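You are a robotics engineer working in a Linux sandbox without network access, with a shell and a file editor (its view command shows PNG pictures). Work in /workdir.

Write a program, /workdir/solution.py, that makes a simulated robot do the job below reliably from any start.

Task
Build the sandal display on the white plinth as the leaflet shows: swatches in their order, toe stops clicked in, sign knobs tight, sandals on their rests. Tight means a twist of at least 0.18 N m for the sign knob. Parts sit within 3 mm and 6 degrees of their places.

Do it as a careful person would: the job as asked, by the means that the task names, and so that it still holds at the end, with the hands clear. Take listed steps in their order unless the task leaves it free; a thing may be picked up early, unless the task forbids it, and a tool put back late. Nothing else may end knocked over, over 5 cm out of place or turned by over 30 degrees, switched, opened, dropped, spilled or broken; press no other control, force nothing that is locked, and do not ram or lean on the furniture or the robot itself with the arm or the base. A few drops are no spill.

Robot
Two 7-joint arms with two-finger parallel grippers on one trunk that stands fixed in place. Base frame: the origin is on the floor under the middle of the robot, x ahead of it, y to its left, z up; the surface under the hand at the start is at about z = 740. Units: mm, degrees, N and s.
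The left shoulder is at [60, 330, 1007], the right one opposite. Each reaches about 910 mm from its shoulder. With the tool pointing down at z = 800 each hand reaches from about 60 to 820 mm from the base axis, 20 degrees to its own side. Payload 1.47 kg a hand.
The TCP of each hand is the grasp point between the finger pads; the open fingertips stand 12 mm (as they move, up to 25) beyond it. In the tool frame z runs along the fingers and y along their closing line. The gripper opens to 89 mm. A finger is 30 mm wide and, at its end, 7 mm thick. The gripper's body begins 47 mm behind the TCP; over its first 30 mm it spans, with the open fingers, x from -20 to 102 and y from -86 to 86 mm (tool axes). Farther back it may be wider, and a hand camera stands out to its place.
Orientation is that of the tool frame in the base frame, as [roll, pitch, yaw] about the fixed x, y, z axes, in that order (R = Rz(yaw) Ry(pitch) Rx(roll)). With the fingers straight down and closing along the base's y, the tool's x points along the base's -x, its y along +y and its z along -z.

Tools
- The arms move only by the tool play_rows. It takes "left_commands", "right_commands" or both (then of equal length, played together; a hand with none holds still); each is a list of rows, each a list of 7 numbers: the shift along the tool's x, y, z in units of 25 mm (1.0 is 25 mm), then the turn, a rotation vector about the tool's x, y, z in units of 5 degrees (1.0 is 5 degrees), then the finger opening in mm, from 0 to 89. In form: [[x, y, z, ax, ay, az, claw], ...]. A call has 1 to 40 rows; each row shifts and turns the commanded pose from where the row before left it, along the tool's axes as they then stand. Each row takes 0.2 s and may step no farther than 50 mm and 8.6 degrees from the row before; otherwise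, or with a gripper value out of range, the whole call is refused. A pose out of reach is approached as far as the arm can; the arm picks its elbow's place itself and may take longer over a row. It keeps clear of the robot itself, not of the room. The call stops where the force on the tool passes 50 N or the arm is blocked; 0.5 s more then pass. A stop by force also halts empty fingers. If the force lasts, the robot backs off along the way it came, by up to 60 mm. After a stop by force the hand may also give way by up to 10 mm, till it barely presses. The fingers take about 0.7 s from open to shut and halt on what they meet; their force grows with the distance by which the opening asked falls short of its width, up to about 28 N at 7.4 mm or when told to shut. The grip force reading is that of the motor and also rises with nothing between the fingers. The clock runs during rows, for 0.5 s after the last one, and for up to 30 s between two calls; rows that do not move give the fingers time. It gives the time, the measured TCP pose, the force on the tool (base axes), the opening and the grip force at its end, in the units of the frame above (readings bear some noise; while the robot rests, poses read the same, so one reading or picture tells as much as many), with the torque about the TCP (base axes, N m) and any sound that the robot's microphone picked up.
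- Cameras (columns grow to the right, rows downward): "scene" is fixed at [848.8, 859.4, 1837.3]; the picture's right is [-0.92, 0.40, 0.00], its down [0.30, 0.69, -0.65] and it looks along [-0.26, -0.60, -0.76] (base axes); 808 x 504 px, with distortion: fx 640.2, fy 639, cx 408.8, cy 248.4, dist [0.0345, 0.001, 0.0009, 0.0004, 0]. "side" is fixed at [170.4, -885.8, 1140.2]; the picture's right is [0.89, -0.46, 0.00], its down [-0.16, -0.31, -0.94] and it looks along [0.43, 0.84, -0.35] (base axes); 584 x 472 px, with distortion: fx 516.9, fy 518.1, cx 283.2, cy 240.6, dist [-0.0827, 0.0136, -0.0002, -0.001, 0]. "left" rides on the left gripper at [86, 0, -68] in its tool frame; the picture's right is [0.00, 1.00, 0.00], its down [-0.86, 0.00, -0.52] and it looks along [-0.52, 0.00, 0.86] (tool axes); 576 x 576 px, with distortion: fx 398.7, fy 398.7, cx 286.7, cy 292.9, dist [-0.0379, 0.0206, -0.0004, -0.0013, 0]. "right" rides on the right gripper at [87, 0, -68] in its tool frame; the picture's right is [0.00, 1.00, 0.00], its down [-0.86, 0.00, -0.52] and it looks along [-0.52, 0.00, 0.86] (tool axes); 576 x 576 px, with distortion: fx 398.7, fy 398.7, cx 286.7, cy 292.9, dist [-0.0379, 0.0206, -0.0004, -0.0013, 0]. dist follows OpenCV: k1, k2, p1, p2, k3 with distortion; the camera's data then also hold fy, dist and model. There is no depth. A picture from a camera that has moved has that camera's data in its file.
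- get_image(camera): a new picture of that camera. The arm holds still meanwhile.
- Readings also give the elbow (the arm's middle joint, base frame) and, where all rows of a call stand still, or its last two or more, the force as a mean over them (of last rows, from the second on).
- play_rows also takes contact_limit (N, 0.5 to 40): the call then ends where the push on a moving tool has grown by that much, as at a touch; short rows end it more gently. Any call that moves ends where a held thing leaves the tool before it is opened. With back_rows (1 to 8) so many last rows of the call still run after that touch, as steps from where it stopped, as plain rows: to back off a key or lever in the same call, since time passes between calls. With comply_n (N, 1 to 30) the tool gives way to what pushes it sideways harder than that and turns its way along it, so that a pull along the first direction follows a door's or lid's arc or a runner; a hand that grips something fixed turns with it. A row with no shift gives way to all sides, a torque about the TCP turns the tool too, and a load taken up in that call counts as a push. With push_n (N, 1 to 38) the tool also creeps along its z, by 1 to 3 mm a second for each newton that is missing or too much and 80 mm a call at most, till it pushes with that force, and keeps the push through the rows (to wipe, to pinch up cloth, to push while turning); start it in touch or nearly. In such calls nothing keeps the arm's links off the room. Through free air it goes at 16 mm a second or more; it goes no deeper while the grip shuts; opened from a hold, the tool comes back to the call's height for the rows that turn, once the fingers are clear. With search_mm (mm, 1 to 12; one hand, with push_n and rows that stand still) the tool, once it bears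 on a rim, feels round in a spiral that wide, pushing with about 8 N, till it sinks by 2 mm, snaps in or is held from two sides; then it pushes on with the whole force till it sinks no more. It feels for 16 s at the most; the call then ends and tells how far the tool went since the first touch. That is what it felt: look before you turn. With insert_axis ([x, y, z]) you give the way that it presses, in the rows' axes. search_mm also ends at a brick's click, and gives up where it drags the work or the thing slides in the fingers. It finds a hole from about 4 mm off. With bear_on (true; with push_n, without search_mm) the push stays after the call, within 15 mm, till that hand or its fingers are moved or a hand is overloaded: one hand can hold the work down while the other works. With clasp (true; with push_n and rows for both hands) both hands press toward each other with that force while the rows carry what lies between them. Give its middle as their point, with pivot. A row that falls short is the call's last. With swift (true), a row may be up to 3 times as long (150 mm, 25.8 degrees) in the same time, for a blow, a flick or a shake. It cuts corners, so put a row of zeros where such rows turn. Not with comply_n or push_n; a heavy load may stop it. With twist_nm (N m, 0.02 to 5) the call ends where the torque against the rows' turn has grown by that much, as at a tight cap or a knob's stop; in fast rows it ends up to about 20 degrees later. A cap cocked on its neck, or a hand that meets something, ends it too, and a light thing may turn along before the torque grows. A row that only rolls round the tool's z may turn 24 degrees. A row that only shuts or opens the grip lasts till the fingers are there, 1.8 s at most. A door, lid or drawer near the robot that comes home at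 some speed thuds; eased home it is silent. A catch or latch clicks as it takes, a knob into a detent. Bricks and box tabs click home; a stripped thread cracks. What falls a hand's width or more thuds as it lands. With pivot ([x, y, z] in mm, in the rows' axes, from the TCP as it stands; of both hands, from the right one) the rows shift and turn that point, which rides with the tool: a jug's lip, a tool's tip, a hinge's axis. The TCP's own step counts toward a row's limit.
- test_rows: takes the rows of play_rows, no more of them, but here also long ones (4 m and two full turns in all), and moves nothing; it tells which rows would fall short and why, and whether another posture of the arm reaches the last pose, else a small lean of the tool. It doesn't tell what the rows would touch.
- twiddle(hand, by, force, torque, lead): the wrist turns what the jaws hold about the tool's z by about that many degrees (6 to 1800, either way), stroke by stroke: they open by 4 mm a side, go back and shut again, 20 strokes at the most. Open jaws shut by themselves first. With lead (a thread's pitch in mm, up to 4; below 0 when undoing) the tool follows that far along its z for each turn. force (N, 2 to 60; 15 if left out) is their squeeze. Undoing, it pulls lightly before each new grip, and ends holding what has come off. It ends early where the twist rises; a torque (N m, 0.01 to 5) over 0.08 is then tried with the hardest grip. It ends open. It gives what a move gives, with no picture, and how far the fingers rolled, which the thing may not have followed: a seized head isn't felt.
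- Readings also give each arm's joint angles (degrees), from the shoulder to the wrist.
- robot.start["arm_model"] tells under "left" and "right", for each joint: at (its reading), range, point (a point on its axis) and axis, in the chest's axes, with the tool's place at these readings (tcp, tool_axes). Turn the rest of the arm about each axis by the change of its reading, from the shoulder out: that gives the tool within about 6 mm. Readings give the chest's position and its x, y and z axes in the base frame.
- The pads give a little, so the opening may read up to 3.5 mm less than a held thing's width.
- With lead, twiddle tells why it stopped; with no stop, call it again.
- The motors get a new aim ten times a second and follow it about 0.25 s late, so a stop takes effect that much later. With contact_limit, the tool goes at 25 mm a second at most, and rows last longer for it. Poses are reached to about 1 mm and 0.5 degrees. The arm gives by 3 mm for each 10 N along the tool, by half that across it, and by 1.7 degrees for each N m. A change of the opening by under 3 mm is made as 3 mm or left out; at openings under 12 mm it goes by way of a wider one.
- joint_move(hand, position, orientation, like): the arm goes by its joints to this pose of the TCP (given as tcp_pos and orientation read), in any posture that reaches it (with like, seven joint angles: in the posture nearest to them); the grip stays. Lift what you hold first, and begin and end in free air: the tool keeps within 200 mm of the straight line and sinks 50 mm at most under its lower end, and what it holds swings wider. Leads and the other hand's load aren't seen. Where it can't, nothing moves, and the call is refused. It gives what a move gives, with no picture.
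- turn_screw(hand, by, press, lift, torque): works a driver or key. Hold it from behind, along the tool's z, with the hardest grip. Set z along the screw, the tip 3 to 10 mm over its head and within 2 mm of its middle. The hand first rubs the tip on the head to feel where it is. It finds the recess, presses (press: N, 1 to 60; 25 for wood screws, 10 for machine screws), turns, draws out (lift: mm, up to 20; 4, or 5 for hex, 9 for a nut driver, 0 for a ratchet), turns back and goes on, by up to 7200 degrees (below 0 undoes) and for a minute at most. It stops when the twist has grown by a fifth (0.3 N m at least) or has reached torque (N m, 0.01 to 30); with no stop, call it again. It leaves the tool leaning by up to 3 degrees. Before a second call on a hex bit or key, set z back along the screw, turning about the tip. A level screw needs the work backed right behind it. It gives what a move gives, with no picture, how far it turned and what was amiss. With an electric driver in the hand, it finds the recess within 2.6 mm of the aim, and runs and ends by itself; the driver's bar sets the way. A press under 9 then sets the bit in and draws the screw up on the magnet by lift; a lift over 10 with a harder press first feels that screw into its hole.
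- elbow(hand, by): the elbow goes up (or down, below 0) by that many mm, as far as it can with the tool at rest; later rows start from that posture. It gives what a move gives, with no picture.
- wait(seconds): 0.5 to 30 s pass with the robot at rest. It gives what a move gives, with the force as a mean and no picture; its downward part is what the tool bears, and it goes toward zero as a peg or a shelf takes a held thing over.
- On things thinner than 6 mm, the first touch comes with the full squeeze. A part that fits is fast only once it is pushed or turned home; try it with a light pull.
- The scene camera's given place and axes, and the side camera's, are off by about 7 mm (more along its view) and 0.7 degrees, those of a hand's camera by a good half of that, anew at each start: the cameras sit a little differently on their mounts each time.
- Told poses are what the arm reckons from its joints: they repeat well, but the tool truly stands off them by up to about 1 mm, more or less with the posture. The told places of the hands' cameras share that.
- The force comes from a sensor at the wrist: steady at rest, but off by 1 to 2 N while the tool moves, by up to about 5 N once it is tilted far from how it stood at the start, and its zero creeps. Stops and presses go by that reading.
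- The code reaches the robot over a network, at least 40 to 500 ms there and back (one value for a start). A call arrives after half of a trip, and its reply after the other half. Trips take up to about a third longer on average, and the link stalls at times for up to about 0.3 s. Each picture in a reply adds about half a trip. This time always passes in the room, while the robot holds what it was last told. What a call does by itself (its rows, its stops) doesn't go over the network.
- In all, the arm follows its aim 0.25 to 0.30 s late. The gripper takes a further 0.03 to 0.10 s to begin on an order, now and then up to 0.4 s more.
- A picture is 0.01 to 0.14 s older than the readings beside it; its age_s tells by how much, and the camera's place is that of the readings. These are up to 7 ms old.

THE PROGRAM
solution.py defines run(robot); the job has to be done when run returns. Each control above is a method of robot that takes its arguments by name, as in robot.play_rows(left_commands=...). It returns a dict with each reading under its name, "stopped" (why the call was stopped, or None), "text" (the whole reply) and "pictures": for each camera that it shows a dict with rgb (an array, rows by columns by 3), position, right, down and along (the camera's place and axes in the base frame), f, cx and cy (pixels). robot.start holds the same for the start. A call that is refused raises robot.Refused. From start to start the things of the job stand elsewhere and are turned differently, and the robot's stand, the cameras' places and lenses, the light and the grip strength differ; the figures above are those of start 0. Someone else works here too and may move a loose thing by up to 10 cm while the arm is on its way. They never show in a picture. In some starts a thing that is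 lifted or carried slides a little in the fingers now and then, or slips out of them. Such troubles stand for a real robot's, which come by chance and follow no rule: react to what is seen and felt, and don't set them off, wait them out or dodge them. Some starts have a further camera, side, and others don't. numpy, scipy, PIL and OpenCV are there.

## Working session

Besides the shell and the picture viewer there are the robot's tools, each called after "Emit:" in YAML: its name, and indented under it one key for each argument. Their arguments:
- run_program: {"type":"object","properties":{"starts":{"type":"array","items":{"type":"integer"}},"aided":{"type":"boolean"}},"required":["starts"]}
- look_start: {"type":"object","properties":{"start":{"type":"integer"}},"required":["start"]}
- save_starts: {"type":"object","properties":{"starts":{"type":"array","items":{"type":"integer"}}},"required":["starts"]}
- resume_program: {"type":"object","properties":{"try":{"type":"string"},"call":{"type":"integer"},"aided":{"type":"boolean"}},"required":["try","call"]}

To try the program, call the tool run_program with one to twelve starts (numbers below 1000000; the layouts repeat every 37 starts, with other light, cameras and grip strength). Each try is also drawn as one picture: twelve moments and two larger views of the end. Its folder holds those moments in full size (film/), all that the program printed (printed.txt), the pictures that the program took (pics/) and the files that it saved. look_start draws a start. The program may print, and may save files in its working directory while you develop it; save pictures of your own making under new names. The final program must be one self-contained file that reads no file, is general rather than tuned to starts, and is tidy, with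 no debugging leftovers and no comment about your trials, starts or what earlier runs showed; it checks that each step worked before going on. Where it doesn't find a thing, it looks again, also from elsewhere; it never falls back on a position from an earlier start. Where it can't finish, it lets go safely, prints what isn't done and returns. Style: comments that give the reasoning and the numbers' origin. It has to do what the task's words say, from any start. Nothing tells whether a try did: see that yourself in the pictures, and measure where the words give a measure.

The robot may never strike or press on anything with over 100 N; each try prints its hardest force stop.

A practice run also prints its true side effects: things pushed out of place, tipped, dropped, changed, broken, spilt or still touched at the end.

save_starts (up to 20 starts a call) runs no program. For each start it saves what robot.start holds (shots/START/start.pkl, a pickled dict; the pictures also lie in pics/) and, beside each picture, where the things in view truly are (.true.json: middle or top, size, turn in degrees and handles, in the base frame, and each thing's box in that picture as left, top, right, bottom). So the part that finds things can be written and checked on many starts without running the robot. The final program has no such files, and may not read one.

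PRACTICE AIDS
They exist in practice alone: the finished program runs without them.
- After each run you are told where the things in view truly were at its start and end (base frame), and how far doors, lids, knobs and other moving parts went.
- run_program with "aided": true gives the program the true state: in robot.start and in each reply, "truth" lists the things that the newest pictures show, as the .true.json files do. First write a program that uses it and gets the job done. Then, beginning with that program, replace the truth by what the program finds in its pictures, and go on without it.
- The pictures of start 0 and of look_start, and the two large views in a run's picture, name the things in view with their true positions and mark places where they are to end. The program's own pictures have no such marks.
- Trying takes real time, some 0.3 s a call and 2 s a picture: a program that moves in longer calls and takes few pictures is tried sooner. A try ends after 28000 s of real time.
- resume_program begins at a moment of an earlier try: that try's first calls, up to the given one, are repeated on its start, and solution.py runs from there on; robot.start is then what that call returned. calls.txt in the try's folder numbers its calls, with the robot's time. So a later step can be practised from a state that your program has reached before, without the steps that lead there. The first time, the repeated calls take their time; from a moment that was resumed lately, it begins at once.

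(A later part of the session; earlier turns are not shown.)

```bash
cd /workdir && cat src/d_body.py src/e_arm.py
```

```text
# ----------------------------------------------------------------------------------------------
# The robot's body, as boxes in the tool frame (z along the fingers, x toward the hand camera).
# ----------------------------------------------------------------------------------------------

DOWN = np.diag([1.0, -1.0, -1.0])
CAMERA = pose((86.5, 0, -68), np.array([[0, 1, 0], [-0.855, 0, -0.518], [-0.518, 0, 0.855]]).T)
UPPER_ARM, FOREARM = 297.7, 351.2            # from the joint positions in robot.start['arm_model']
WRIST_BACK, WRIST_OFFSET = 247.0, 76.0

# The stated outline of the hand, grown by 3 to 5 mm: palm, motor housing, plug, camera, wrist.
HAND_BOXES = np.vstack([box((-30, 30), (-53, 53), (-90, -45)), box((-41, 41), (-53, 53), (-150, -90)),
                        box((-61, -30), (-20, 20), (-126, -79)), box((68, 111), (-26, 26), (-110, -58)),
                        box((30, 105), (-22, 22), (-165, -95)), box((-46, 46), (-46, 46), (-300, -150))])


def fingertip(opening):
    """How far the fingertips stand beyond the TCP; they swing outward as the fingers shut."""
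    return np.interp(opening, (0, 12, 26, 40, 60, 89), (24.5, 25.4, 25.3, 24.4, 21.2, 12.5))


def finger_boxes(opening, other=None):
    """Per finger: the thin end of the pad, its thick part, and two boxes round the links.

    With another opening, the boxes cover the fingers' whole way between the two."""
    narrow, wide = sorted((opening, opening if other is None else other))
    tip, inner, gap = max(fingertip(narrow), fingertip(wide)), narrow / 2, wide / 2
    knuckle = np.interp(wide, (0, 26, 55, 89), (52, 62, 73, 84)) + 2
    parts = (((-15, 15), (inner, gap + 7), (tip - 13, tip)), ((-15, 15), (inner, gap + 13.5), (tip - 46, tip - 13)),
             ((-11, 11), (inner, gap + 31), (tip - 58, tip - 38)), ((-11, 11), (0, knuckle), (-90, tip - 54)))
    return np.vstack([box(x, np.multiply(y, side), z) for side in (1, -1) for x, y, z in parts])


def hand_boxes(opening, other=None):
    return np.vstack([HAND_BOXES, finger_boxes(opening, other)])


def backed(tool, mm):
    """The tool drawn back along its fingers."""
    return shifted(tool, -mm * tool[..., :3, 2])


def tool_axes(heading, lean=0.0, roll=0.0):
    """Fingers down with the camera toward heading; lean swings the fingers toward the camera."""
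    heading, lean, roll = (np.asarray(a, float)[..., None] for a in np.broadcast_arrays(heading, lean, roll))
    return spin(Z * heading) @ spin(Y * -lean) @ spin(X * roll) @ DOWN


def heading_and_tilt(R):
    """A tool orientation as a heading about the vertical followed by one tilt (a rotation vector)."""
    tilt = swing(-Z, R[..., :3, 2])
    return yaw_of(spin(-tilt) @ R[..., :3, :3]), tilt


class Posture:
    """Where an arm would be, elbow up, for a stack of tool poses.

    The arm picks its own elbow, so this only ranks poses; test_rows has the last word."""

    def __init__(self, shoulder, tools):
        x, z = tools[:, :3, 0], tools[:, :3, 2]
        flange = tools[:, :3, 3] - WRIST_BACK * z
        out = unit((flange - shoulder) * (1, 1, 0))
        left = np.cross(Z, out)
        forearm = unit(out - 0.6 * Z)
        for _ in range(2):
            hinge = np.cross(forearm, z)
            hinge = hinge * np.sign((hinge * left).sum(1, keepdims=True) + 1e-9) + 0.3 * left
            offset = unit(np.cross(z, hinge))
            self.wrist = flange - WRIST_OFFSET * offset
            self.stretch = np.linalg.norm(self.wrist - shoulder, axis=1)
            line = unit(self.wrist - shoulder)
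            up = unit(Z - line * line[:, 2:])
            along = (UPPER_ARM ** 2 - FOREARM ** 2 + self.stretch ** 2) / (2 * self.stretch)
            rise = np.sqrt(np.maximum(UPPER_ARM ** 2 - along ** 2, 0))
            self.elbow = shoulder + line * along[:, None] + up * rise[:, None]
            forearm = unit(self.wrist - self.elbow - up * 77.5)      # its axis passes over the elbow
        self.bend = angle(forearm, z) * np.sign((np.cross(forearm, z) * left).sum(1))
        self.span = np.linalg.norm((self.wrist - shoulder)[:, :2], axis=1)
        self.roll = np.degrees(np.arctan2(-(np.cross(offset, x) * z).sum(1), (offset * x).sum(1)))

    def strain(self):
        """0 for an easy pose, about 1 at the edge of what the arm can do, inf beyond it."""
        strain = (ramp(self.stretch, 600, 645) + ramp(self.span, 260, 170) + ramp(np.abs(self.roll), 140, 180)
                  + ramp(self.bend, 115, 150) + 0.4 * ramp(np.abs(self.bend), 20, 0))
        return np.where((self.stretch > 644) | (self.span < 150), np.inf, strain)

    def boxes(self):
        return limb_boxes(self.elbow, self.wrist, 56)


def limb_boxes(a, b, radius):
    """One box for each pair of joints a, b, round the link between them."""
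    z = unit(b - a)
    x = unit(np.cross(z, Z + 1e-3 * X))
    half = np.c_[np.full((len(a), 2), radius), np.linalg.norm(b - a, axis=1) / 2 + 0.8 * radius]
    return np.stack([(a + b) / 2, half, x, np.cross(z, x), z], axis=1)

# ----------------------------------------------------------------------------------------------
# Moving. Ways are planned round the known things and put to test_rows before they are played.
# ----------------------------------------------------------------------------------------------

ROW_MM, ROW_DEGREES = 48.0, 8.3        # just under the 50 mm and 8.6 degrees that a row may take
WIDE_OPEN = 89.0


class Trouble(Exception):
    """A step did not go as planned; the caller may look again and retry."""


class Stance:
    """A tool pose as position, tilt and a heading that is not wrapped, so that it tells the way round."""

    def __init__(self, p, heading, tilt):
        self.p, self.heading, self.tilt = np.asarray(p, float), heading, tilt

    @staticmethod
    def near(T, heading):
        own, tilt = heading_and_tilt(T)
        return Stance(T[:3, 3], heading + wrap(own - heading), tilt)

    def at(self, p):
        return Stance(p, self.heading, self.tilt)

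    def turn_to(self, other):
        return np.hypot(other.heading - self.heading, np.linalg.norm(other.tilt - self.tilt))

    def seconds_to(self, other):
        return 0.2 * max(np.linalg.norm(other.p - self.p) / ROW_MM, self.turn_to(other) / ROW_DEGREES)

    def poses_to(self, other, mm, degrees):
        """The poses on the straight way there, at most so far apart, without this one."""
        count = int(np.ceil(max(np.linalg.norm(other.p - self.p) / mm, self.turn_to(other) / degrees, 1)))
        t = np.arange(1, count + 1)[:, None] / count
        headings = self.heading + t[:, 0] * (other.heading - self.heading)
        return pose(self.p + t * (other.p - self.p), spin(self.tilt + t * (other.tilt - self.tilt)) @ tool_axes(headings))


def rows_through(start, poses, opening):
    steps = inverse(np.concatenate([[start], poses[:-1]])) @ poses
    return np.c_[steps[:, :3, 3] / 25, spin_of(steps[:, :3, :3]) / 5, np.full(len(steps), opening)].tolist()


class Link:
    """The calls to the robot, and its latest readings."""

    def __init__(self, robot):
        self.robot, self.reading = robot, dict(robot.start)

    def call(self, name, **arguments):
        try:
            reply = getattr(self.robot, name)(**arguments)
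        except self.robot.Refused as refusal:
            raise Trouble(f'{name} was refused: {refusal}') from None
        self.reading.update(reply)
        trace(name, arguments, reply)  #DEV
        return reply


class Arm:
    def __init__(self, link, name):
        self.link, self.name, self.side = link, name, 1 if name == 'left' else -1
        start = link.robot.start
        model = start['arm_model'][name]
        self.shoulder = np.array(start['chest position']) + np.array(model['point'][0]) @ np.array(start['chest axes'])
        self.roll_sign = -np.sign(np.dot(model['axis'][6], model['tool_axes'][2]))
        self.seat = Seat()
        self.opening = WIDE_OPEN
        self.part, self.held = None, None      # what it holds, and that part's pose in the tool frame

    def read(self, what):
        return np.array(self.link.reading[f'{self.name}_{what}'], float)

    def told(self):
        return pose(self.read('tcp_pos'), Rotation.from_euler('xyz', self.read('orientation'), degrees=True).as_matrix())

    def tool(self):
        return shifted(self.told(), self.seat.offset)

    def width(self):
        return float(self.read('gripper_width'))

    def bearing(self, p):
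        return np.degrees(np.arctan2(p[..., 1] - self.shoulder[1], p[..., 0] - self.shoulder[0]))

    def stance(self):
        """The last joint tells which way round the hand has come to its heading."""
        T = self.tool()
        return Stance.near(T, self.bearing(T[:3, 3]) + self.roll_sign * self.read('joint angles')[6])

    def stances(self, T):
        """The ways round to a pose: one, or two where the last joint comes near its ends."""
        roll, bearing = Posture(self.shoulder, T[None]).roll[0], self.bearing(T[:3, 3])
        rolls = [roll] + ([roll - 360 * np.sign(roll)] if abs(roll) > 165 else [])
        return [Stance.near(T, bearing + r) for r in rolls]

    def own_boxes(self):
        """The whole arm as it stands, for the other arm to keep clear of."""
        T, elbow = self.tool()[None], self.read('elbow')[None]
        limbs = [limb_boxes(self.shoulder[None], elbow, 70), limb_boxes(elbow, Posture(self.shoulder, T).wrist, 75)]
        return np.vstack([moved(self.hand(), T[0])] + limbs)

    def hand(self):
        """The boxes of the hand as it is, with what it holds."""
        load = [moved(self.part.shape.boxes, self.held)] if self.part else []
        return np.vstack([hand_boxes(self.width())] + load)

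    def room(self, poses, hand, obstacles):
        """Clearance and strain of the arm with these hand boxes at each of the poses."""
        posture = Posture(self.shoulder, poses)
        boxes = np.concatenate([moved(hand, poses), posture.boxes()[:, None]], axis=1)
        return clearance(boxes, obstacles), posture.strain()

    def route(self, start, goal, leaving, arriving, obstacles):
        """The lowest free way: out of the one place, across, and into the other. None if there is none.

        leaving and arriving are the hand's boxes; the fingers may move after the way's first leg.
        Low ways keep a drop harmless. Across, 12 mm of room allow for corners that the arm cuts."""
        def free(a, b, need=12.0, hand=arriving):
            gaps, strain = self.room(a.poses_to(b, 15, 5), hand, obstacles)
            return gaps.min() >= need and np.isfinite(strain).all()

        def exits(end, height, hand):
            rise = height - end.p[2]
            if rise < 1:
                return [end]
            here = end.poses_to(end, 1, 1)
            need = min(4.0, self.room(here, hand, obstacles)[0][0] - 0.5)
            inward = unit((self.shoulder - end.p) * (1, 1, 0))
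            ways = [Z, here[0, :3, 2] / min(here[0, 2, 2], -0.4), Z + 0.6 * inward, Z + 1.5 * inward]
            tops = (end.at(end.p + rise * way) for way in ways)
            return [top for top in tops if free(end, top, need, hand)][:2]

        if self.room(start.poses_to(start, 1, 1), arriving, obstacles)[0][0] > 4 and free(start, goal):
            return [start, start, goal]
        base = max(start.p[2], goal.p[2])
        for height in base + np.array([0, 20, 45, 75, 110, 150, 200, 260, 320]):
            entries = exits(goal, height, arriving)
            for a in exits(start, height, leaving) if entries else ():
                if self.room(a.poses_to(a, 1, 1), arriving, obstacles)[0][0] < 4:
                    continue
                for b in entries:
                    if free(a, b):
                        return [start, a, b, goal]
                    middle = (a.p + b.p) / 2
                    middle[:2] = self.shoulder[:2] + 420 * unit((middle - self.shoulder)[:2])
                    via = Stance(middle, (a.heading + b.heading) / 2, (a.tilt + b.tilt) / 2)
                    if free(a, via) and free(via, b):
                        return [start, a, via, b, goal]
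        return None

    def reaches(self, way):
        """Whether the arm can follow these stances, the first of which is its present one."""
        for mm, degrees in ((150, 25), (300, 50)):
            poses = np.concatenate([a.poses_to(b, mm, degrees) for a, b in zip(way, way[1:]) if a is not b])
            if len(poses) <= 40:
                break
        try:
            reply = self.link.robot.test_rows(**{f'{self.name}_commands': rows_through(self.tool(), poses, self.opening)})
        except self.link.robot.Refused:
            return False
        return 'fall short' not in reply['text']

    def play(self, rows, **options):
        for at in range(0, len(rows), 40):
            reply = self.link.call('play_rows', **{f'{self.name}_commands': rows[at:at + 40]}, **options)
            if reply['stopped']:
                break
        return reply

    def still(self, count=1):
        return [[0.0] * 6 + [float(self.opening)]] * count

    def follow(self, way, opening=None):
        """Play a way. A still row at each corner lets the arm, which lags by 0.3 s, catch up.

        The arm swings its elbow round as the hand turns, so long turns pause to raise it again."""
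        rows, last, turn = [], self.tool(), 0.0
        for leg, (a, b) in enumerate(zip(way, way[1:])):
            if leg == 1 and opening not in (None, self.opening):
                self.opening = opening
                rows += self.still()
            if a.seconds_to(b) < 1e-4:
                continue
            poses = a.poses_to(b, ROW_MM, ROW_DEGREES)
            for piece in np.array_split(poses, max(1, int(np.ceil(a.turn_to(b) / 130)))):
                rows += rows_through(last, piece, self.opening) + self.still()
                last, turn = piece[-1], turn + a.turn_to(b) * len(piece) / len(poses)
                if turn > 50:
                    self.play_to(rows, last)
                    self.raise_elbow()
                    rows, turn = [], 0.0
        if rows:
            self.play_to(rows, last)

    def play_to(self, rows, T):
        stopped = self.play(rows)['stopped']
        if stopped or np.linalg.norm((self.tool() - T)[:3, 3]) > 15:
            raise Trouble(f"the {self.name} arm did not get there: {stopped or 'it fell short'}")

    def raise_elbow(self):
        sunk = Posture(self.shoulder, self.tool()[None]).elbow[0, 2] - self.read('elbow')[2]
        if sunk > 25:
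            self.link.call('elbow', hand=self.name, by=float(sunk - 5))

    def straight_to(self, T, mm=ROW_MM, **options):
        """A short straight move from the measured pose."""
        here = self.stance()
        poses = here.poses_to(Stance.near(T, here.heading), mm, ROW_DEGREES * min(1.0, mm / 15))
        return self.play(rows_through(self.tool(), poses, self.opening) + self.still(), **options)

    def settle(self, T, within=0.4):
        """Take out what a move has missed; each landing scatters by some tenths of a millimetre."""
        for _ in range(3):
            miss = inverse(self.tool()) @ T
            if np.linalg.norm(miss[:3, 3]) < within and np.linalg.norm(spin_of(miss[:3, :3])) < within:
                return
            self.straight_to(T)

    def shift_rows(self, by, mm):
        count = max(1, int(np.ceil(np.linalg.norm(by) / mm)))
        return [[*(self.tool()[:3, :3].T @ by / count / 25).tolist(), 0.0, 0.0, 0.0, float(self.opening)]] * count

    def shift(self, by, mm=ROW_MM, **options):
        """Shift the commanded pose, in base axes."""
        return self.play(self.shift_rows(np.asarray(by, float), mm), **options)

    def grip(self, opening):
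        self.opening = float(np.clip(opening, 0, WIDE_OPEN))
        return self.play(self.still(2))

    def view(self):
        reply = self.link.call('get_image', camera=self.name)
        return View(reply['pictures'][self.name], self.told(), self.width(), self.seat)
```

```bash
cd /workdir && cat src/f_parts.py
```

```text
# ----------------------------------------------------------------------------------------------
# The parts: how each can lie, how it can be gripped, and how it is found.
# ----------------------------------------------------------------------------------------------


class Grip:
    """A tool pose in a part's frame, the width between the pads, and a cost in seconds."""

    def __init__(self, tool, width, cost):
        self.tool, self.width, self.cost = tool, width, cost


def grips(width, points, angles, frame=np.eye(3), offsets=(0,), cost=0.0):
    """Grips that close along the frame's y, with the fingertips' edge through one of the points.

    At angle 0 the fingers come down the frame's z. Each point has its cost as a fourth number.
    An offset takes the part nearer to the pad's leading corner, which then reaches less deep."""
    out = []
    for *point, extra in points:
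        for turn in angles:
            axes = frame @ tool_axes(0, turn)
            for offset in offsets if turn else offsets[:1]:
                place = point - axes @ (-np.sign(turn) * offset, 0, fingertip(width))
                out.append(Grip(pose(place, axes), width, cost + extra + 0.04 * abs(turn) + 0.15 * offset))
    return out


def clear_grips(holds, shape):
    """Those of some equally wide grips in which the hand does not run into the part itself."""
    hands = moved(hand_boxes(holds[0].width + 5), np.array([grip.tool for grip in holds]))
    return [grip for grip, gap in zip(holds, clearance(hands, shape.boxes)) if gap > 0.5]


def flipped(shape, turn):
    """The motion that turns a part about its middle."""
    return turned(np.eye(4), spin(turn), shape.middle)


class Part:
    def __init__(self, name, shape, colour, holds, lies, turns=1, doubles=()):
        """lies are the turns that lay it down from upright. It is alike in so many turns about
        its z (24 stands for a round part), and nearly alike when turned into one of its doubles."""
        self.name, self.shape, self.colour, self.turns = name, shape, colour, turns
        self.grips = [grip for width in {grip.width for grip in holds}
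                      for grip in clear_grips([grip for grip in holds if grip.width == width], shape)]
        self.lies = [spin(turn) for turn in lies]
        self.doubles = [flipped(shape, turn) for turn in doubles]
        self.pose = None
        self.sure = False                      # whether it has been seen there from close by
        self.lost_at = None                    # where to begin a search

    def boxes(self):
        return moved(self.shape.boxes, self.pose)

    def middle(self):
        return apply(self.pose, self.shape.middle)

    def alike(self):
        return pose(R=spin(np.arange(self.turns)[:, None] * Z * 360 / self.turns))

    def miss(self, target):
        """How far it is from a pose: mm at its middle, and degrees."""
        off = np.linalg.norm(self.middle() - apply(target, self.shape.middle))
        if self.turns == 24:
            return off, angle(self.pose[:3, 2], target[:3, 2])
        return off, np.linalg.norm(spin_of((inverse(self.pose) @ target @ self.alike())[:, :3, :3]), axis=1).min()

    def tilt(self):
        return angle(self.pose[:3, 2], Z)

    def lose(self, at):
        self.pose, self.sure, self.lost_at = None, False, at

    def evidence(self, T, views, obstacles):
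        """Pixels of edge that speak for a pose, less those that are missing.

        Each view is fitted by itself, so that the cameras' own small errors do not count."""
        total = 0.0
        for view in views:
            own = fit(self.shape, T, [view], obstacles, (2, 2, 2, 4, 4, 4), (4, 3, 2, 2))[0]
            match = Match(self.shape, own, view, grown(obstacles, -0.8), 2)
            total += match.support(width=0.7) - 0.35 * match.length.sum()
            if self.name == 'sign':
                total += 500 * lettering(own, view, obstacles)
        return total


def lettering(T, view, obstacles):
    """Correlation of the sign's face with the ink of its words, which both faces bear alike."""
    ink = np.array(list('16545627844326645652002863237524736857620155563773353666459636664694496443795862'), float)
    face = np.sign(apply(inverse(T), view.eye)[0])
    y, z = np.meshgrid(np.linspace(-98.75, 98.75, len(ink)) * face, np.arange(20, 37, 2))
    points = apply(T, np.stack([np.full(y.shape, 7 * face), y, z], -1))
    shown = view.shows(points[4], obstacles)
    if shown.sum() < 40 or abs(unit(view.eye - points[4, 40]) @ T[:3, 0]) < 0.3:
        return 0.0
    return np.corrcoef(view.sample(view.picture(), view.project(points))[..., 0].mean(0)[shown], ink[shown])[0, 1]


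UP, OVER = (0, 0, 0), (0, 180, 0)
ACROSS = spin(Z * 90)
SLANTS = (0, 10, -10, 20, -20, 30, -30, 38, -38, 45, -45, 55, -55)
ALL_ROUND = SLANTS + (70, -70, 90, -90, 125, -125, 135, -135, 145, -145, 180)


def both_ways(width, points, angles, frame=np.eye(3), **more):
    """The same grips with the camera on either side."""
    return [grip for turn in (0, 180) for grip in grips(width, points, angles, frame @ spin(Z * turn), **more)]


def swatch(colour):
    holds = grips(26, [(0, 0, 6, 0), (0, 0, 10, 0), (0, 0, 12.5, 1), (0, 0, 14.5, 5)], ALL_ROUND, offsets=(0, 8))
    return Part(f'{colour} swatch', swatch_shape(colour), colour, holds, [UP, (0, 27, 0), (0, 90, 0)], 24, [OVER])


def holder():
    points = [(0, 0, 6, 0), (0, 0, 10.5, 0), (0, 0, 13, 0.5), (0, 0, 17, 3)]
    holds = (grips(24, points, ALL_ROUND, ACROSS, offsets=(0, 8))
             + grips(50, points, ALL_ROUND, offsets=(0, 8), cost=1.5))
    return Part('ticket holder', holder_shape(), 'black', holds, [UP, (0, 90, 0), (90, 0, 0)], 2,
                [(0, 90, 0), (0, 180, 0), (0, 270, 0)])


def ticket():
    holds = both_ways(2, [(0, 0, 26, 0)], SLANTS[:7], ACROSS)
    return Part('ticket', ticket_shape(), 'yellow', holds, [(0, 90, 0)])


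def post(name, height):
    holds = grips(16, [(0, 0, height - 20, 0), (0, 0, height - 14, 1)], SLANTS + (65, -65), offsets=(0, 6))
    return Part(name, post_shape(height), None, holds, [(0, 90, 0)], 4)


def rest(name):
    holds = both_ways(54, [(7, 0, 16, 0), (-20, 0, 12, 2), (30, 0, 20, 2)], SLANTS[:9])
    return Part(name, rest_shape(), 'brown', holds, [(0, -1, 0), (0, 20, 0), (0, 190, 0), (90, 0, 0), (-90, 0, 0)])


def stop(name):
    holds = grips(12.7, [(0, 0, 7, 0), (0, 0, 11, 1), (0, 0, 14, 3)], SLANTS + (65, -65), offsets=(0, 8))
    return Part(name, stop_shape(), 'brass', holds, [(0, 90, 0)], 24)


def pole(name):
    holds = grips(12, [(0, 0, 110, 0), (0, 0, 85, 2)], SLANTS[5:] + (65, -65))
    return Part(name, pole_shape(), None, holds, [(0, 90, 0)], 4)


def sign():
    """It is taken by its faces, or by its long edges where it lies flat."""
    holds = grips(14, [(0, y, 32, abs(y) / 25) for y in (0, 25, -25, 50, -50)], SLANTS, ACROSS)
    holds += both_ways(56, [(-4, y, 28, abs(y) / 25) for y in (0, 30, -30, 60, -60)], SLANTS[:9],
                       spin(Y * 90) @ ACROSS, cost=15)
    return Part('sign', sign_shape(), 'teal', holds, [UP, (0, 90, 0)], 2, [OVER])


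def knob(name):
    holds = grips(26.8, [(0, 0, 6.5, 0), (0, 0, 10, 0.5), (0, 0, 13, 2)], ALL_ROUND, offsets=(0, 8))
    return Part(name, knob_shape(), 'black', holds, [UP, (0, 45, 0), (0, 90, 0), OVER], 24)


def sandal(name, side):
    """Behind the straps the sole's edges run parallel, 6 degrees askew."""
    holds = both_ways(56, [(33, 3 * side, 3, 0), (33, 3 * side, 7, 2)], SLANTS[:9], spin(Z * -6 * side))
    return Part(name, sandal_shape(side), 'tan', holds, [UP])


def guesses(part, views, kit, area, count):
    """Resting poses whose footprints cover the part's colour, as the views see it on the table."""
    cell = 3.0
    x, y = np.meshgrid(np.arange(*area[0], cell), np.arange(*area[1], cell), indexing='ij')
    floor, found = floor_height(x, y), []
    compact = part.shape.size.max() < 60
    for lie in part.lies:
        body = (corners(part.shape.boxes).reshape(-1, 3) - part.shape.middle) @ lie.T
        points = apply(kit, np.stack([x, y, floor - body[:, 2].min()], -1))
        votes, seen = np.zeros(x.shape, np.float32), np.full(x.shape, 0.3, np.float32)
        for view in views:
            shown = view.shows(points.reshape(-1, 3)).reshape(x.shape)
            votes += view.sample(view.colour(part.colour), view.project(points)) * shown
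            seen += shown
        votes /= seen
        for yaw in range(0, 360 // part.turns if abs(lie[2, 2]) > 0.999 else 360, 45 if compact else 10):
            reach = int(np.linalg.norm(body[:, :2], axis=1).max() / cell) + 5
            outline = (body @ spin(Z * yaw).T)[:, 1::-1] / cell + reach
            inside = np.zeros((2 * reach + 1,) * 2, np.uint8)
            cv2.fillConvexPoly(inside, cv2.convexHull(outline.round().astype(np.int32)), 1)
            around = cv2.dilate(inside, np.ones((7, 7))) - inside
            kernel = inside / inside.sum() - 0.6 * around / around.sum()
            score = cv2.filter2D(votes, -1, kernel, borderType=cv2.BORDER_CONSTANT)
            for _ in range(count):
                i, j = np.unravel_index(score.argmax(), score.shape)
                found.append((score[i, j], pose(points[i, j], kit[:3, :3] @ spin(Z * yaw) @ lie) @ pose(-part.shape.middle)))
                score[np.hypot(x - x[i, j], y - y[i, j]) < 28] = 0
    found.sort(key=lambda entry: -entry[0])
    return [T for score, T in found[:None if compact else 14 * count] if score > max(0.1, 0.35 * found[0][0])]


def sightings(part, views, kit, obstacles, area, count):
    """Distinct places where the part may be, as (share of its edges found, pose), the best first."""
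    def fitted(T, reaches):
        point = apply(T, part.shape.middle)
        near = sorted((view for view in views if view.shows(point[None])[0]),
                      key=lambda view: np.linalg.norm(view.eye - point))[:4]
        if not near:
            return 0.0, T
        scale = max(1.0, 350 / np.linalg.norm(near[0].eye - point))
        T, share, length = fit(part.shape, T, near, obstacles, (20, 20, 3, 12, 12, 20), (scale * reaches[0],) + reaches)
        # Little of an outline proves little, and nothing stands in the table or hangs in the air.
        low = apply(inverse(kit) @ T, part.shape.vertices)
        over = (low[:, 2] - floor_height(low[:, 0], low[:, 1])).min()
        return share * min(1.0, length / 200) * ramp(over, -9, -3) * ramp(over, 45, 25), T

    def distinct(entries, each):
        kept = []
        for share, T in sorted(entries, key=lambda entry: -entry[0]):
            point = apply(T, part.shape.middle)
            if share > 0.15 and sum(np.linalg.norm(apply(other, part.shape.middle) - point) < 15 for _, other in kept) < each:
                kept.append((share, T))
        return kept

    rough = distinct([fitted(T, (7, 3)) for T in guesses(part, views, kit, area, count)], 4)
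    return distinct([fitted(T, (3, 2, 2)) for _, T in rough[:6 * count]], 1)
```

```bash
cd /workdir && cat src/h_bench.py; cat dev/lib.py
```

```text
# ----------------------------------------------------------------------------------------------
# The bench: what is known to stand where, and how to look at it.
# ----------------------------------------------------------------------------------------------

TABLE_HEIGHT = 740.0                   # as the task states it
WHOLE_TABLE = ((-210, 345), (-600, 500))
SEEN = 0.38                            # share of its edges by which a part counts as seen


class Bench:
    def __init__(self, robot):
        self.link = Link(robot)
        self.arms = self.left, self.right = Arm(self.link, 'left'), Arm(self.link, 'right')
        self.plinth, self.fixtures = plinth_shape(), fixture_boxes()
        self.kit = None
        self.parts = []
        # Till they are seen, the leaflet may be anywhere behind the board, and the parts anywhere on it.
        self.leaflet = box((0, 250), (-280, 390), (-20, 330), pose((220, 0, -20), spin(Y * 30)))
        self.unseen = np.vstack([box((-220, 300), (-500, 500), (-40, 50)),
                                 box((-60, 100), (380, 440), (0, 195)), box((-60, 100), (-440, -380), (0, 195))])

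    def other(self, arm):
        return self.right if arm is self.left else self.left

    def nearer(self, point):
        """The arm for a place; the one that is already at work keeps it if the place is near the middle."""
        return min(self.arms, key=lambda arm: np.linalg.norm(point - arm.shoulder) + 60 * self.parked(arm))

    def things(self, without=()):
        """Boxes of all that stands on the table."""
        boxes = [moved(self.fixtures, self.kit)]
        boxes += [part.boxes() for part in self.parts if part.pose is not None and part not in without]
        return np.vstack(boxes)

    def surroundings(self, without=()):
        if self.kit is None:
            return box((200, 1500), (-1500, 1500), (0, TABLE_HEIGHT + 215))
        # Other people's things begin 80 mm beyond the board's right edge: small cubes, then taller ones.
        zones = np.vstack([self.leaflet, self.unseen, box((105, 290), (-700, -517), (-40, 3)),
                           box((-300, 600), (-1200, -700), (-40, 200))])
        return np.vstack([self.things(without), moved(zones, self.kit)])

    def obstacles(self, arm, without=()):
        return np.vstack([self.surroundings(without), grown(self.other(arm).own_boxes(), 10)])

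    def way_to(self, arm, T, opening=None):
        start, obstacles, hand = arm.stance(), self.obstacles(arm), arm.hand()
        for goal in arm.stances(T):
            way = arm.route(start, goal, hand, hand if opening is None else hand_boxes(opening), obstacles)
            if way and arm.reaches(way):
                return way
        return None

    def go(self, arm, T, opening=None):
        way = self.way_to(arm, T, opening)
        if not way:
            self.unwind(arm)
            way = self.way_to(arm, T, opening)
        if not way:
            raise Trouble(f'the {arm.name} arm finds no free way')
        arm.follow(way, opening)

    def unwind(self, arm):
        """To an easy posture, high over the arm's own side, from which most ways are open."""
        here = arm.stance()
        for out, up in ((430, 60), (380, 130), (480, 0)):
            place = arm.shoulder + out * unit((here.p - arm.shoulder) * (1, 1, 0)) + Z * up
            heading = arm.bearing(place) + np.clip(here.heading - arm.bearing(here.p), -90, 90)
            way = self.way_to(arm, pose(place, tool_axes(heading)))
            if way:
                return arm.follow(way)
        log('no unwind')  #DEV

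    def berth_of(self, arm):
        """Out to its own side and high up, where the other arm has the whole plinth."""
        return arm.shoulder + (250, arm.side * 260, 90)

    def parked(self, arm):
        return np.linalg.norm(arm.tool()[:3, 3] - self.berth_of(arm)) < 30

    def park(self, arm):
        place = self.berth_of(arm)
        for attempt in range(2):
            if self.parked(arm):
                return
            here = arm.stance()
            roll = np.clip(here.heading - arm.bearing(here.p), -120, 120)
            for turn in (roll, 0, -roll):
                way = self.way_to(arm, pose(place, tool_axes(arm.bearing(place) + turn)))
                if way:
                    return arm.follow(way)
            self.unwind(arm)
        raise Trouble(f'the {arm.name} arm finds no way aside')

    def use(self, arm):
        self.park(self.other(arm))
        return arm

    def snap(self, arm):
        view = arm.view()
        view.others = self.other(arm).own_boxes()
        keep(view, arm, self)  #DEV
        return view

    def look(self, arm, points, distance, prefer=None, without=(), leans=(-20, 0, 20, 40)):
        """A picture of some points from about that distance.

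        prefer(sight, tools) gives further costs, in seconds, for the lines of sight on offer."""
        points = np.atleast_2d(points)
        middle = (points.min(0) + points.max(0)) / 2
        rolls, leans, scales = np.reshape(np.meshgrid(np.arange(-165, 166, 22), leans, (1, 1.25, 1.6, 2)), (3, -1))
        axes = tool_axes(arm.bearing(middle) + rolls, leans)
        sight = axes @ CAMERA[:3, 2]
        tools = pose(middle - sight * (distance * scales)[:, None] - axes @ CAMERA[:3, 3], axes)
        gaps, strain = arm.room(tools, hand_boxes(WIDE_OPEN), self.obstacles(arm))
        cost = 4 * strain + 12 * (scales - 1) + np.where(gaps < 13, np.inf, 0)
        cost += prefer(sight, tools) if prefer else 0
        here, things = arm.stance(), grown(self.things(without), -1) if self.kit is not None else ()
        for k in np.nonzero(np.isfinite(cost))[0]:
            eye = apply(tools[k], CAMERA[:3, 3])
            cost[k] += 25 * np.mean(ray_lengths(eye, points - eye, things) < 1)
            cost[k] += 0.6 * here.seconds_to(Stance.near(tools[k], arm.bearing(middle) + rolls[k]))
        for attempt in range(16):
            k = cost.argmin()
            way = np.isfinite(cost[k]) and self.way_to(arm, tools[k], WIDE_OPEN)
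            if way:
                arm.follow(way, WIDE_OPEN)
                return self.snap(arm)
            cost += 6 * (np.linalg.norm(spin_of(axes[k].T @ axes), axis=1) < 30)
            cost[k] = np.inf
            if attempt == 7:
                self.unwind(arm)
        raise Trouble(f'the {arm.name} arm finds no place to look from')

    def find_kit(self):
        """Find the plinth, learn from it how the hands' cameras truly sit, and survey the board."""
        height = TABLE_HEIGHT - TABLE_Z
        first = [View(self.link.robot.start['pictures'][arm.name], arm.told(), arm.width(), arm.seat)
                 for arm in self.arms]
        kit = find_plinth(self.plinth, first, height)
        for arm, x in ((self.left, 500), (self.right, 500), (self.left, 650), (self.right, 400)):
            if kit is None:
                first.append(self.look(self.use(arm), (x, 60 * arm.side, height), 480, leans=(10, 25, 40)))
                kit = find_plinth(self.plinth, first[::-1], height)
        if kit is None:
            raise Trouble('the plinth was not found')
        self.kit, views, touches, survey = kit, [], [], []
        for arm in self.arms:
            self.use(arm)
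            rolls = np.array([-140, -70, 0, 70, 140])
            if arm.stance().heading > arm.bearing(kit[:3, 3]):
                rolls = rolls[::-1]
            own = []
            for roll, lean in zip(rolls, (10, 45, -5, 40, 15)):
                wanted = tool_axes(arm.bearing(kit[:3, 3]) + roll, lean)
                own.append(self.look(arm, kit[:3, 3], 330, leans=(-5, 10, 25, 45), prefer=lambda sight, tools: (
                    np.linalg.norm(spin_of(wanted.T @ tools[:, :3, :3]), axis=1))))
            arm.seat.white = white_of(own, self.kit)
            self.kit, found = calibrate(self.plinth, self.kit, own, self.fixtures, False)
            if np.median(found) < 0.4:
                raise Trouble(f'the {arm.name} camera does not show the plinth well enough')
            views += own
            touches.append(self.touch_plinth(arm))
            survey += self.survey(arm)
        self.kit[2, 3] = np.mean(touches)
        for arm, touch in zip(self.arms, touches):
            arm.seat.offset[2] = self.kit[2, 3] - touch
        for view in views:
            view.update()
        self.kit = calibrate(self.plinth, self.kit, views, self.fixtures, True)[0]
        for view in survey:
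            view.update()
        log('kit', self.kit[:3, 3], spin_of(self.kit[:3, :3]), touches, [arm.seat.offset for arm in self.arms])  #DEV
        return survey + views

    def touch_plinth(self, arm):
        """The height of the plinth's top as this arm reckons it, by a light touch of the fingertips."""
        spot, opening = apply(self.kit, (-70, 0, 0)), 40.0
        here = arm.stance()
        heading = arm.bearing(spot) + np.clip(here.heading - arm.bearing(here.p), -120, 120)
        self.go(arm, pose(spot + Z * 110, tool_axes(heading)), opening)
        arm.straight_to(pose(spot + Z * (fingertip(opening) + 10), tool_axes(heading)))
        if not arm.shift(Z * -22, mm=1.5, contact_limit=3)['stopped']:
            raise Trouble('the plinth is not where it was seen')
        height = arm.told()[2, 3] - fingertip(arm.width())
        arm.shift(Z * 100)
        return height

    def survey(self, arm):
        """Four pictures of the arm's half of the board, each slanted another way."""
        views = []
        for x, y, slant in ((-130, 370, (0.15, -0.1)), (-40, 330, (-0.3, 0.35)), (70, 340, (0.35, 0.3)), (170, 330, (0, -0.1))):
            wanted = unit((slant[0], slant[1] * arm.side, -1))
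            views.append(self.look(arm, apply(self.kit, (x, y * arm.side, BOARD_Z)), 400, leans=(0, 15, 30, 45),
                                   prefer=lambda sight, tools: 0.4 * angle(sight, wanted)))
        return views

    def read_leaflet(self, colours):
        """Find where the leaflet stands, and read the swatches' order, far to near, from its plan."""
        shape, views = leaflet_shape(), []
        starts = [self.kit @ pose((x, y, TABLE_Z), spin(Z * yaw))
                  for x in (235, 260, 285) for y in range(-60, 181, 20) for yaw in (-7, 0, 7)]
        for arm, y in ((self.right, 30), (self.right, -40), (self.left, 80)):
            views.append(self.look(self.use(arm), apply(self.kit, (300, y, 70)), 400, leans=(-40, -25, -10),
                                   prefer=lambda sight, tools: 0.5 * angle(sight, (0.8, 0, -0.6))))
            rough = sorted((fit(shape, T, views, (), ON_SURFACE, (12, 7, 3)) for T in starts), key=lambda r: -r[1])
            T, share, _ = max((fit(shape, T, views, (), (9, 9, 2, 1, 2, 5), (6, 4, 3, 2, 2)) for T, _, _ in rough[:6]),
                              key=lambda r: r[1])
            dots = apply(T, on_leaflet(0.7245, np.linspace(0.202, 0.067, 5)))
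            view = views[-1]
            match = np.array([view.sample(view.colour(name), view.project(dots)[None])[0] for name in colours]).T
            rows, order = linear_sum_assignment(-match)
            log('leaflet', (inverse(self.kit) @ T)[:3, 3], yaw_of(T), share, match[rows, order], order)  #DEV
            if share > 0.3 and view.shows(dots).all() and np.sum(match[rows, order] > 0.3) >= 4:
                self.leaflet = grown(moved(shape.boxes, inverse(self.kit) @ T), 5)
                return [colours[k] for k in order]
        raise Trouble('the leaflet could not be read')

    def spot(self, parts, views, area=WHOLE_TABLE):
        """Give those of the parts a pose that the views show at a place not taken by another."""
        offers, things = [], self.things()
        for shape in {part.shape for part in parts}:
            alike = [part for part in parts if part.shape is shape]
            count = 8 if alike[0].colour == 'black' else 2 + len(alike)
            offers += [(share, T, shape) for share, T in sightings(alike[0], views, self.kit, things, area, count)]
        for share, T, shape in sorted(offers, key=lambda offer: -offer[0]):
            waiting = [part for part in parts if part.shape is shape and part.pose is None]
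            others = [part.boxes() for part in self.parts if part.pose is not None]
            core = grown(moved(shape.boxes, T), -5)[None]
            if waiting and share > 0.3 and (not others or clearance(core, np.vstack(others))[0] > 0):
                waiting[0].pose, waiting[0].sure = T, False
                log('spot', waiting[0].name, share, self.where(waiting[0]))  #DEV

    def where(self, part):  #DEV
        return apply(inverse(self.kit), part.middle()).round(1), round(part.tilt(), 1), round(yaw_of(part.pose), 1), truth_error(part)  #DEV

    def search(self, part, thorough):
        """Look round the place where a part was lost, or else over the whole table."""
        if not thorough and part.lost_at is not None:
            x, y, _ = apply(inverse(self.kit), part.lost_at)
            point, arm, views = apply(self.kit, (x, y, BOARD_Z)), self.use(self.nearer(part.lost_at)), []
            for _ in range(3):
                views.append(self.look(arm, point, 380, prefer=from_new_side(views, 40), leans=(0, 15, 30, 45)))
            return self.spot([part], views, ((x - 240, x + 240), (y - 240, y + 240)))
        for arm in sorted(self.arms, key=self.parked):
            views = self.survey(self.use(arm))
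            for x in (-150, 0, 180):
                views.append(self.look(arm, apply(self.kit, (x, 80 * arm.side, 0)), 380, prefer=from_new_side(views[4:], 40)))
            self.spot([part], views)
            if part.pose is not None:
                return

    def confirm(self, part, view, doubt=(5, 5, 0.4, 1, 1, 5)):
        """Whether a picture shows the part about where it is thought to be; if so, refine its pose."""
        T, share, length = fit(part.shape, part.pose, [view], self.things([part]), doubt, (12, 8, 5, 3, 2, 2))
        log('confirm', part.name, share, length, (T - part.pose)[:3, 3], spin_of(T[:3, :3] @ part.pose[:3, :3].T))  #DEV
        show(part, T, view, self, 'confirm %.2f' % share)  #DEV
        if share < SEEN or length < 60:
            return False
        part.pose = T
        return True

    def close_look(self, part, views):
        points = apply(part.pose, part.shape.middle + np.vstack([np.eye(3), -np.eye(3)]) * part.shape.size * 0.3)
        distance = 150 + 0.65 * part.shape.size.max()
        views.append(self.look(self.use(self.nearer(part.middle())), points, distance, from_new_side(views, 45), [part]))

    def examine(self, part):
        """Close pictures from several sides tell the part's pose, and that it is this part.

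        The dark parts are told apart here: a place that shows another one is handed over to it."""
        views, x, y = [], *apply(inverse(self.kit), part.middle())[:2]
        reach = 45 + part.shape.size.max() / 2
        area = ((x - reach, x + reach), (y - reach, y + reach))
        rivals = {other.shape: other for other in self.parts if other.colour == part.colour == 'black'}
        self.close_look(part, views)
        for _ in range(4):
            self.close_look(part, views)
            near = [other for other in self.parts if other.pose is not None and other.colour == part.colour
                    and np.linalg.norm(other.middle() - part.middle()) < 20]
            things = self.things(near)
            T, share, length = fit(part.shape, part.pose, views, things, (8, 8, 3, 6, 6, 8))
            offers = [(share * min(1.0, length / 200) + 0.02, T, part)]
            if part.colour and (share < 0.5 or not part.sure):
                for kind in {**rivals, part.shape: part}.values():
                    offers += [(share, T, kind) for share, T in sightings(kind, views, self.kit, things, area, 2)
                               if np.linalg.norm(apply(T, kind.shape.middle) - part.middle()) < 30]
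            share, T, kind = max(offers, key=lambda offer: offer[0])
            log('examine', part.name, [(k.name, round(s, 2), round(angle(P[:3, 2], Z))) for s, P, k in offers])  #DEV
            for view in views[-2:]: show(kind, T, view, self, 'examine %.2f' % share)  #DEV
            if share < SEEN:
                if len(views) < 3:
                    continue
                return False
            if kind is not part:
                self.hand_over(kind.shape, T)
                return False
            if part.sure or not part.doubles:
                break
            poses = [T] + [T @ double for double in part.doubles]
            # Parts come upright unless they have toppled, so that pose needs less proof.
            scores = [part.evidence(P, views, things) + 25 * (P[2, 2] > 0.8) for P in poses]
            part.pose = T = fit(part.shape, poses[np.argmax(scores)], views, things, reaches=(4, 3, 2, 2))[0]
            log('doubles', np.round(scores))  #DEV
            if np.diff(np.sort(scores))[-1] > 22:
                break
        part.pose, part.sure = levelled(T, part), True
        log('located', part.name, self.where(part))  #DEV
        return True

    def hand_over(self, shape, T):
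        """One of the parts of this shape that has not been seen from close by is at T."""
        unsure = [part for part in self.parts if part.shape is shape and not part.sure]
        if unsure:
            part = min(unsure, key=lambda p: 0 if p.pose is None else np.linalg.norm((p.pose - T)[:3, 3]))
            part.pose = T

    def locate(self, part):
        for attempt in range(5):
            if part.pose is None:
                self.search(part, thorough=attempt > 2)
            if part.pose is not None:
                if self.examine(part):
                    return
                part.lose(part.middle())
        raise Trouble(f'the {part.name} was not found')


def from_new_side(views, degrees):
    """A preference for lines of sight that are steep, yet that far from all earlier ones."""
    def prefer(sight, tools):
        short = sum(np.maximum(degrees - angle(sight, view.camera[:3, 2]), 0) for view in views)
        return 0.4 * short + 0.08 * np.maximum(angle(sight, -Z) - (35 if views else 0), 0)
    return prefer


def levelled(T, part):
    """A round part that lies or leans, turned about its own axis so that its y is level."""
    if part.turns < 24 or angle(T[:3, 2], Z) < 4:
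        return T
    return T @ pose(R=spin(Z * np.degrees(np.arctan2(T[2, 1], T[2, 0]))))
"the program's modules, for offline tests"
import glob,json,pickle,sys,os
for f in sorted(glob.glob('/workdir/src/[a-y]_*.py')): exec(compile(open(f).read(),f,'exec'))
np.set_printoptions(suppress=True,precision=2,linewidth=200)
def save(name,rgb): cv2.imwrite('/workdir/v/'+name,np.ascontiguousarray(rgb[...,::-1]))
def sheet(ims,n):
    h=max(i.shape[0] for i in ims); w=max(i.shape[1] for i in ims)
    ims=[np.pad(i,((0,h-i.shape[0]),(0,w-i.shape[1]),(0,0))) for i in ims]
    while len(ims)%n: ims.append(np.zeros_like(ims[0]))
    return np.vstack([np.hstack(ims[i:i+n]) for i in range(0,len(ims),n)])
def label(im,t):
    im=np.ascontiguousarray(im); cv2.putText(im,str(t),(3,14),0,0.45,(255,0,255),1); return im
def old_view(png,opening=89,seat=None):
    c=json.load(open(png[:-4]+'.json')); c['rgb']=cv2.imread(png)[...,::-1].copy()
    cam=pose(c['position'],np.array([c['right'],c['down'],c['along']]).T)
    return View(c,cam@inverse(CAMERA),opening,seat or Seat())
def overlay(shape,T,view,obst=(),size=400,pad=12,gamma=0.7,dots=True,mask=False):
    "crop round the model with its visible edge points"
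    m=Match(shape,T,view,grown(obst,-0.8) if len(obst) else obst,2)
    uv=view.project(apply(T,shape.vertices)); c=(uv.min(0)+uv.max(0))/2; r=min(np.ptp(uv,axis=0).max()/2+pad,300); s=size/(2*r)
    M=np.array([[s,0,size/2-s*c[0]],[0,s,size/2-s*c[1]]])
    im=((view.rgb/255.)**gamma*255).astype(np.uint8)
    if mask: im=im//(2-view.open[...,None])
    im=cv2.warpAffine(im,M,(size,size),flags=cv2.INTER_CUBIC)
    if dots:
      for p,st,o in zip(m.pixels,m.strength,m.offset):
        q=(M[:,:2]@p+M[:,2]); good=st*np.exp(-.5*(o/1.2)**2)>0.35
        cv2.circle(im,(int(q[0]*8),int(q[1]*8)),9,(0,255,0) if good else (255,0,255),-1,cv2.LINE_AA,3)
    return im
def load_run(d):
    D=pickle.load(open(d+'/data.pkl','rb')); seats={}; V=[]
    for x in D['views']:
        v=View.__new__(View); v.__dict__.update(x)
        s=seats.setdefault(x['hand'],Seat()); s.__dict__.update(x['seat']); v.seat=s; v.update(); V.append(v)
    T={}
    for v in V:
        for t in v.truth or []: T.setdefault((t['name'],tuple(np.round(np.array(t['centre'])/8))),t)
    return D['kit'],V,list(T.values())
RUNS=sorted(glob.glob('/workdir/runs/021_*')+glob.glob('/workdir/runs/023_*'))
def crop(v,p,r,size=250,g=.55,text=''):
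    p=np.asarray(p,float); c=v.project(p[None])[0]; rr=r*v.focal[0]/np.linalg.norm(p-v.eye); s=size/2/rr
    im=cv2.warpAffine(((v.rgb/255.)**g*255).astype(np.uint8),np.array([[s,0,size/2-s*c[0]],[0,s,size/2-s*c[1]]]),(size,size),flags=cv2.INTER_CUBIC)
    return label(im,'%s d%.0f el%.0f'%(text,np.linalg.norm(p-v.eye),90-angle(v.eye-p,Z)))
def nearest(V,p,n=3): return sorted([v for v in V if v.shows(np.asarray(p,float)[None])[0]],key=lambda v:np.linalg.norm(v.eye-p))[:n]
```

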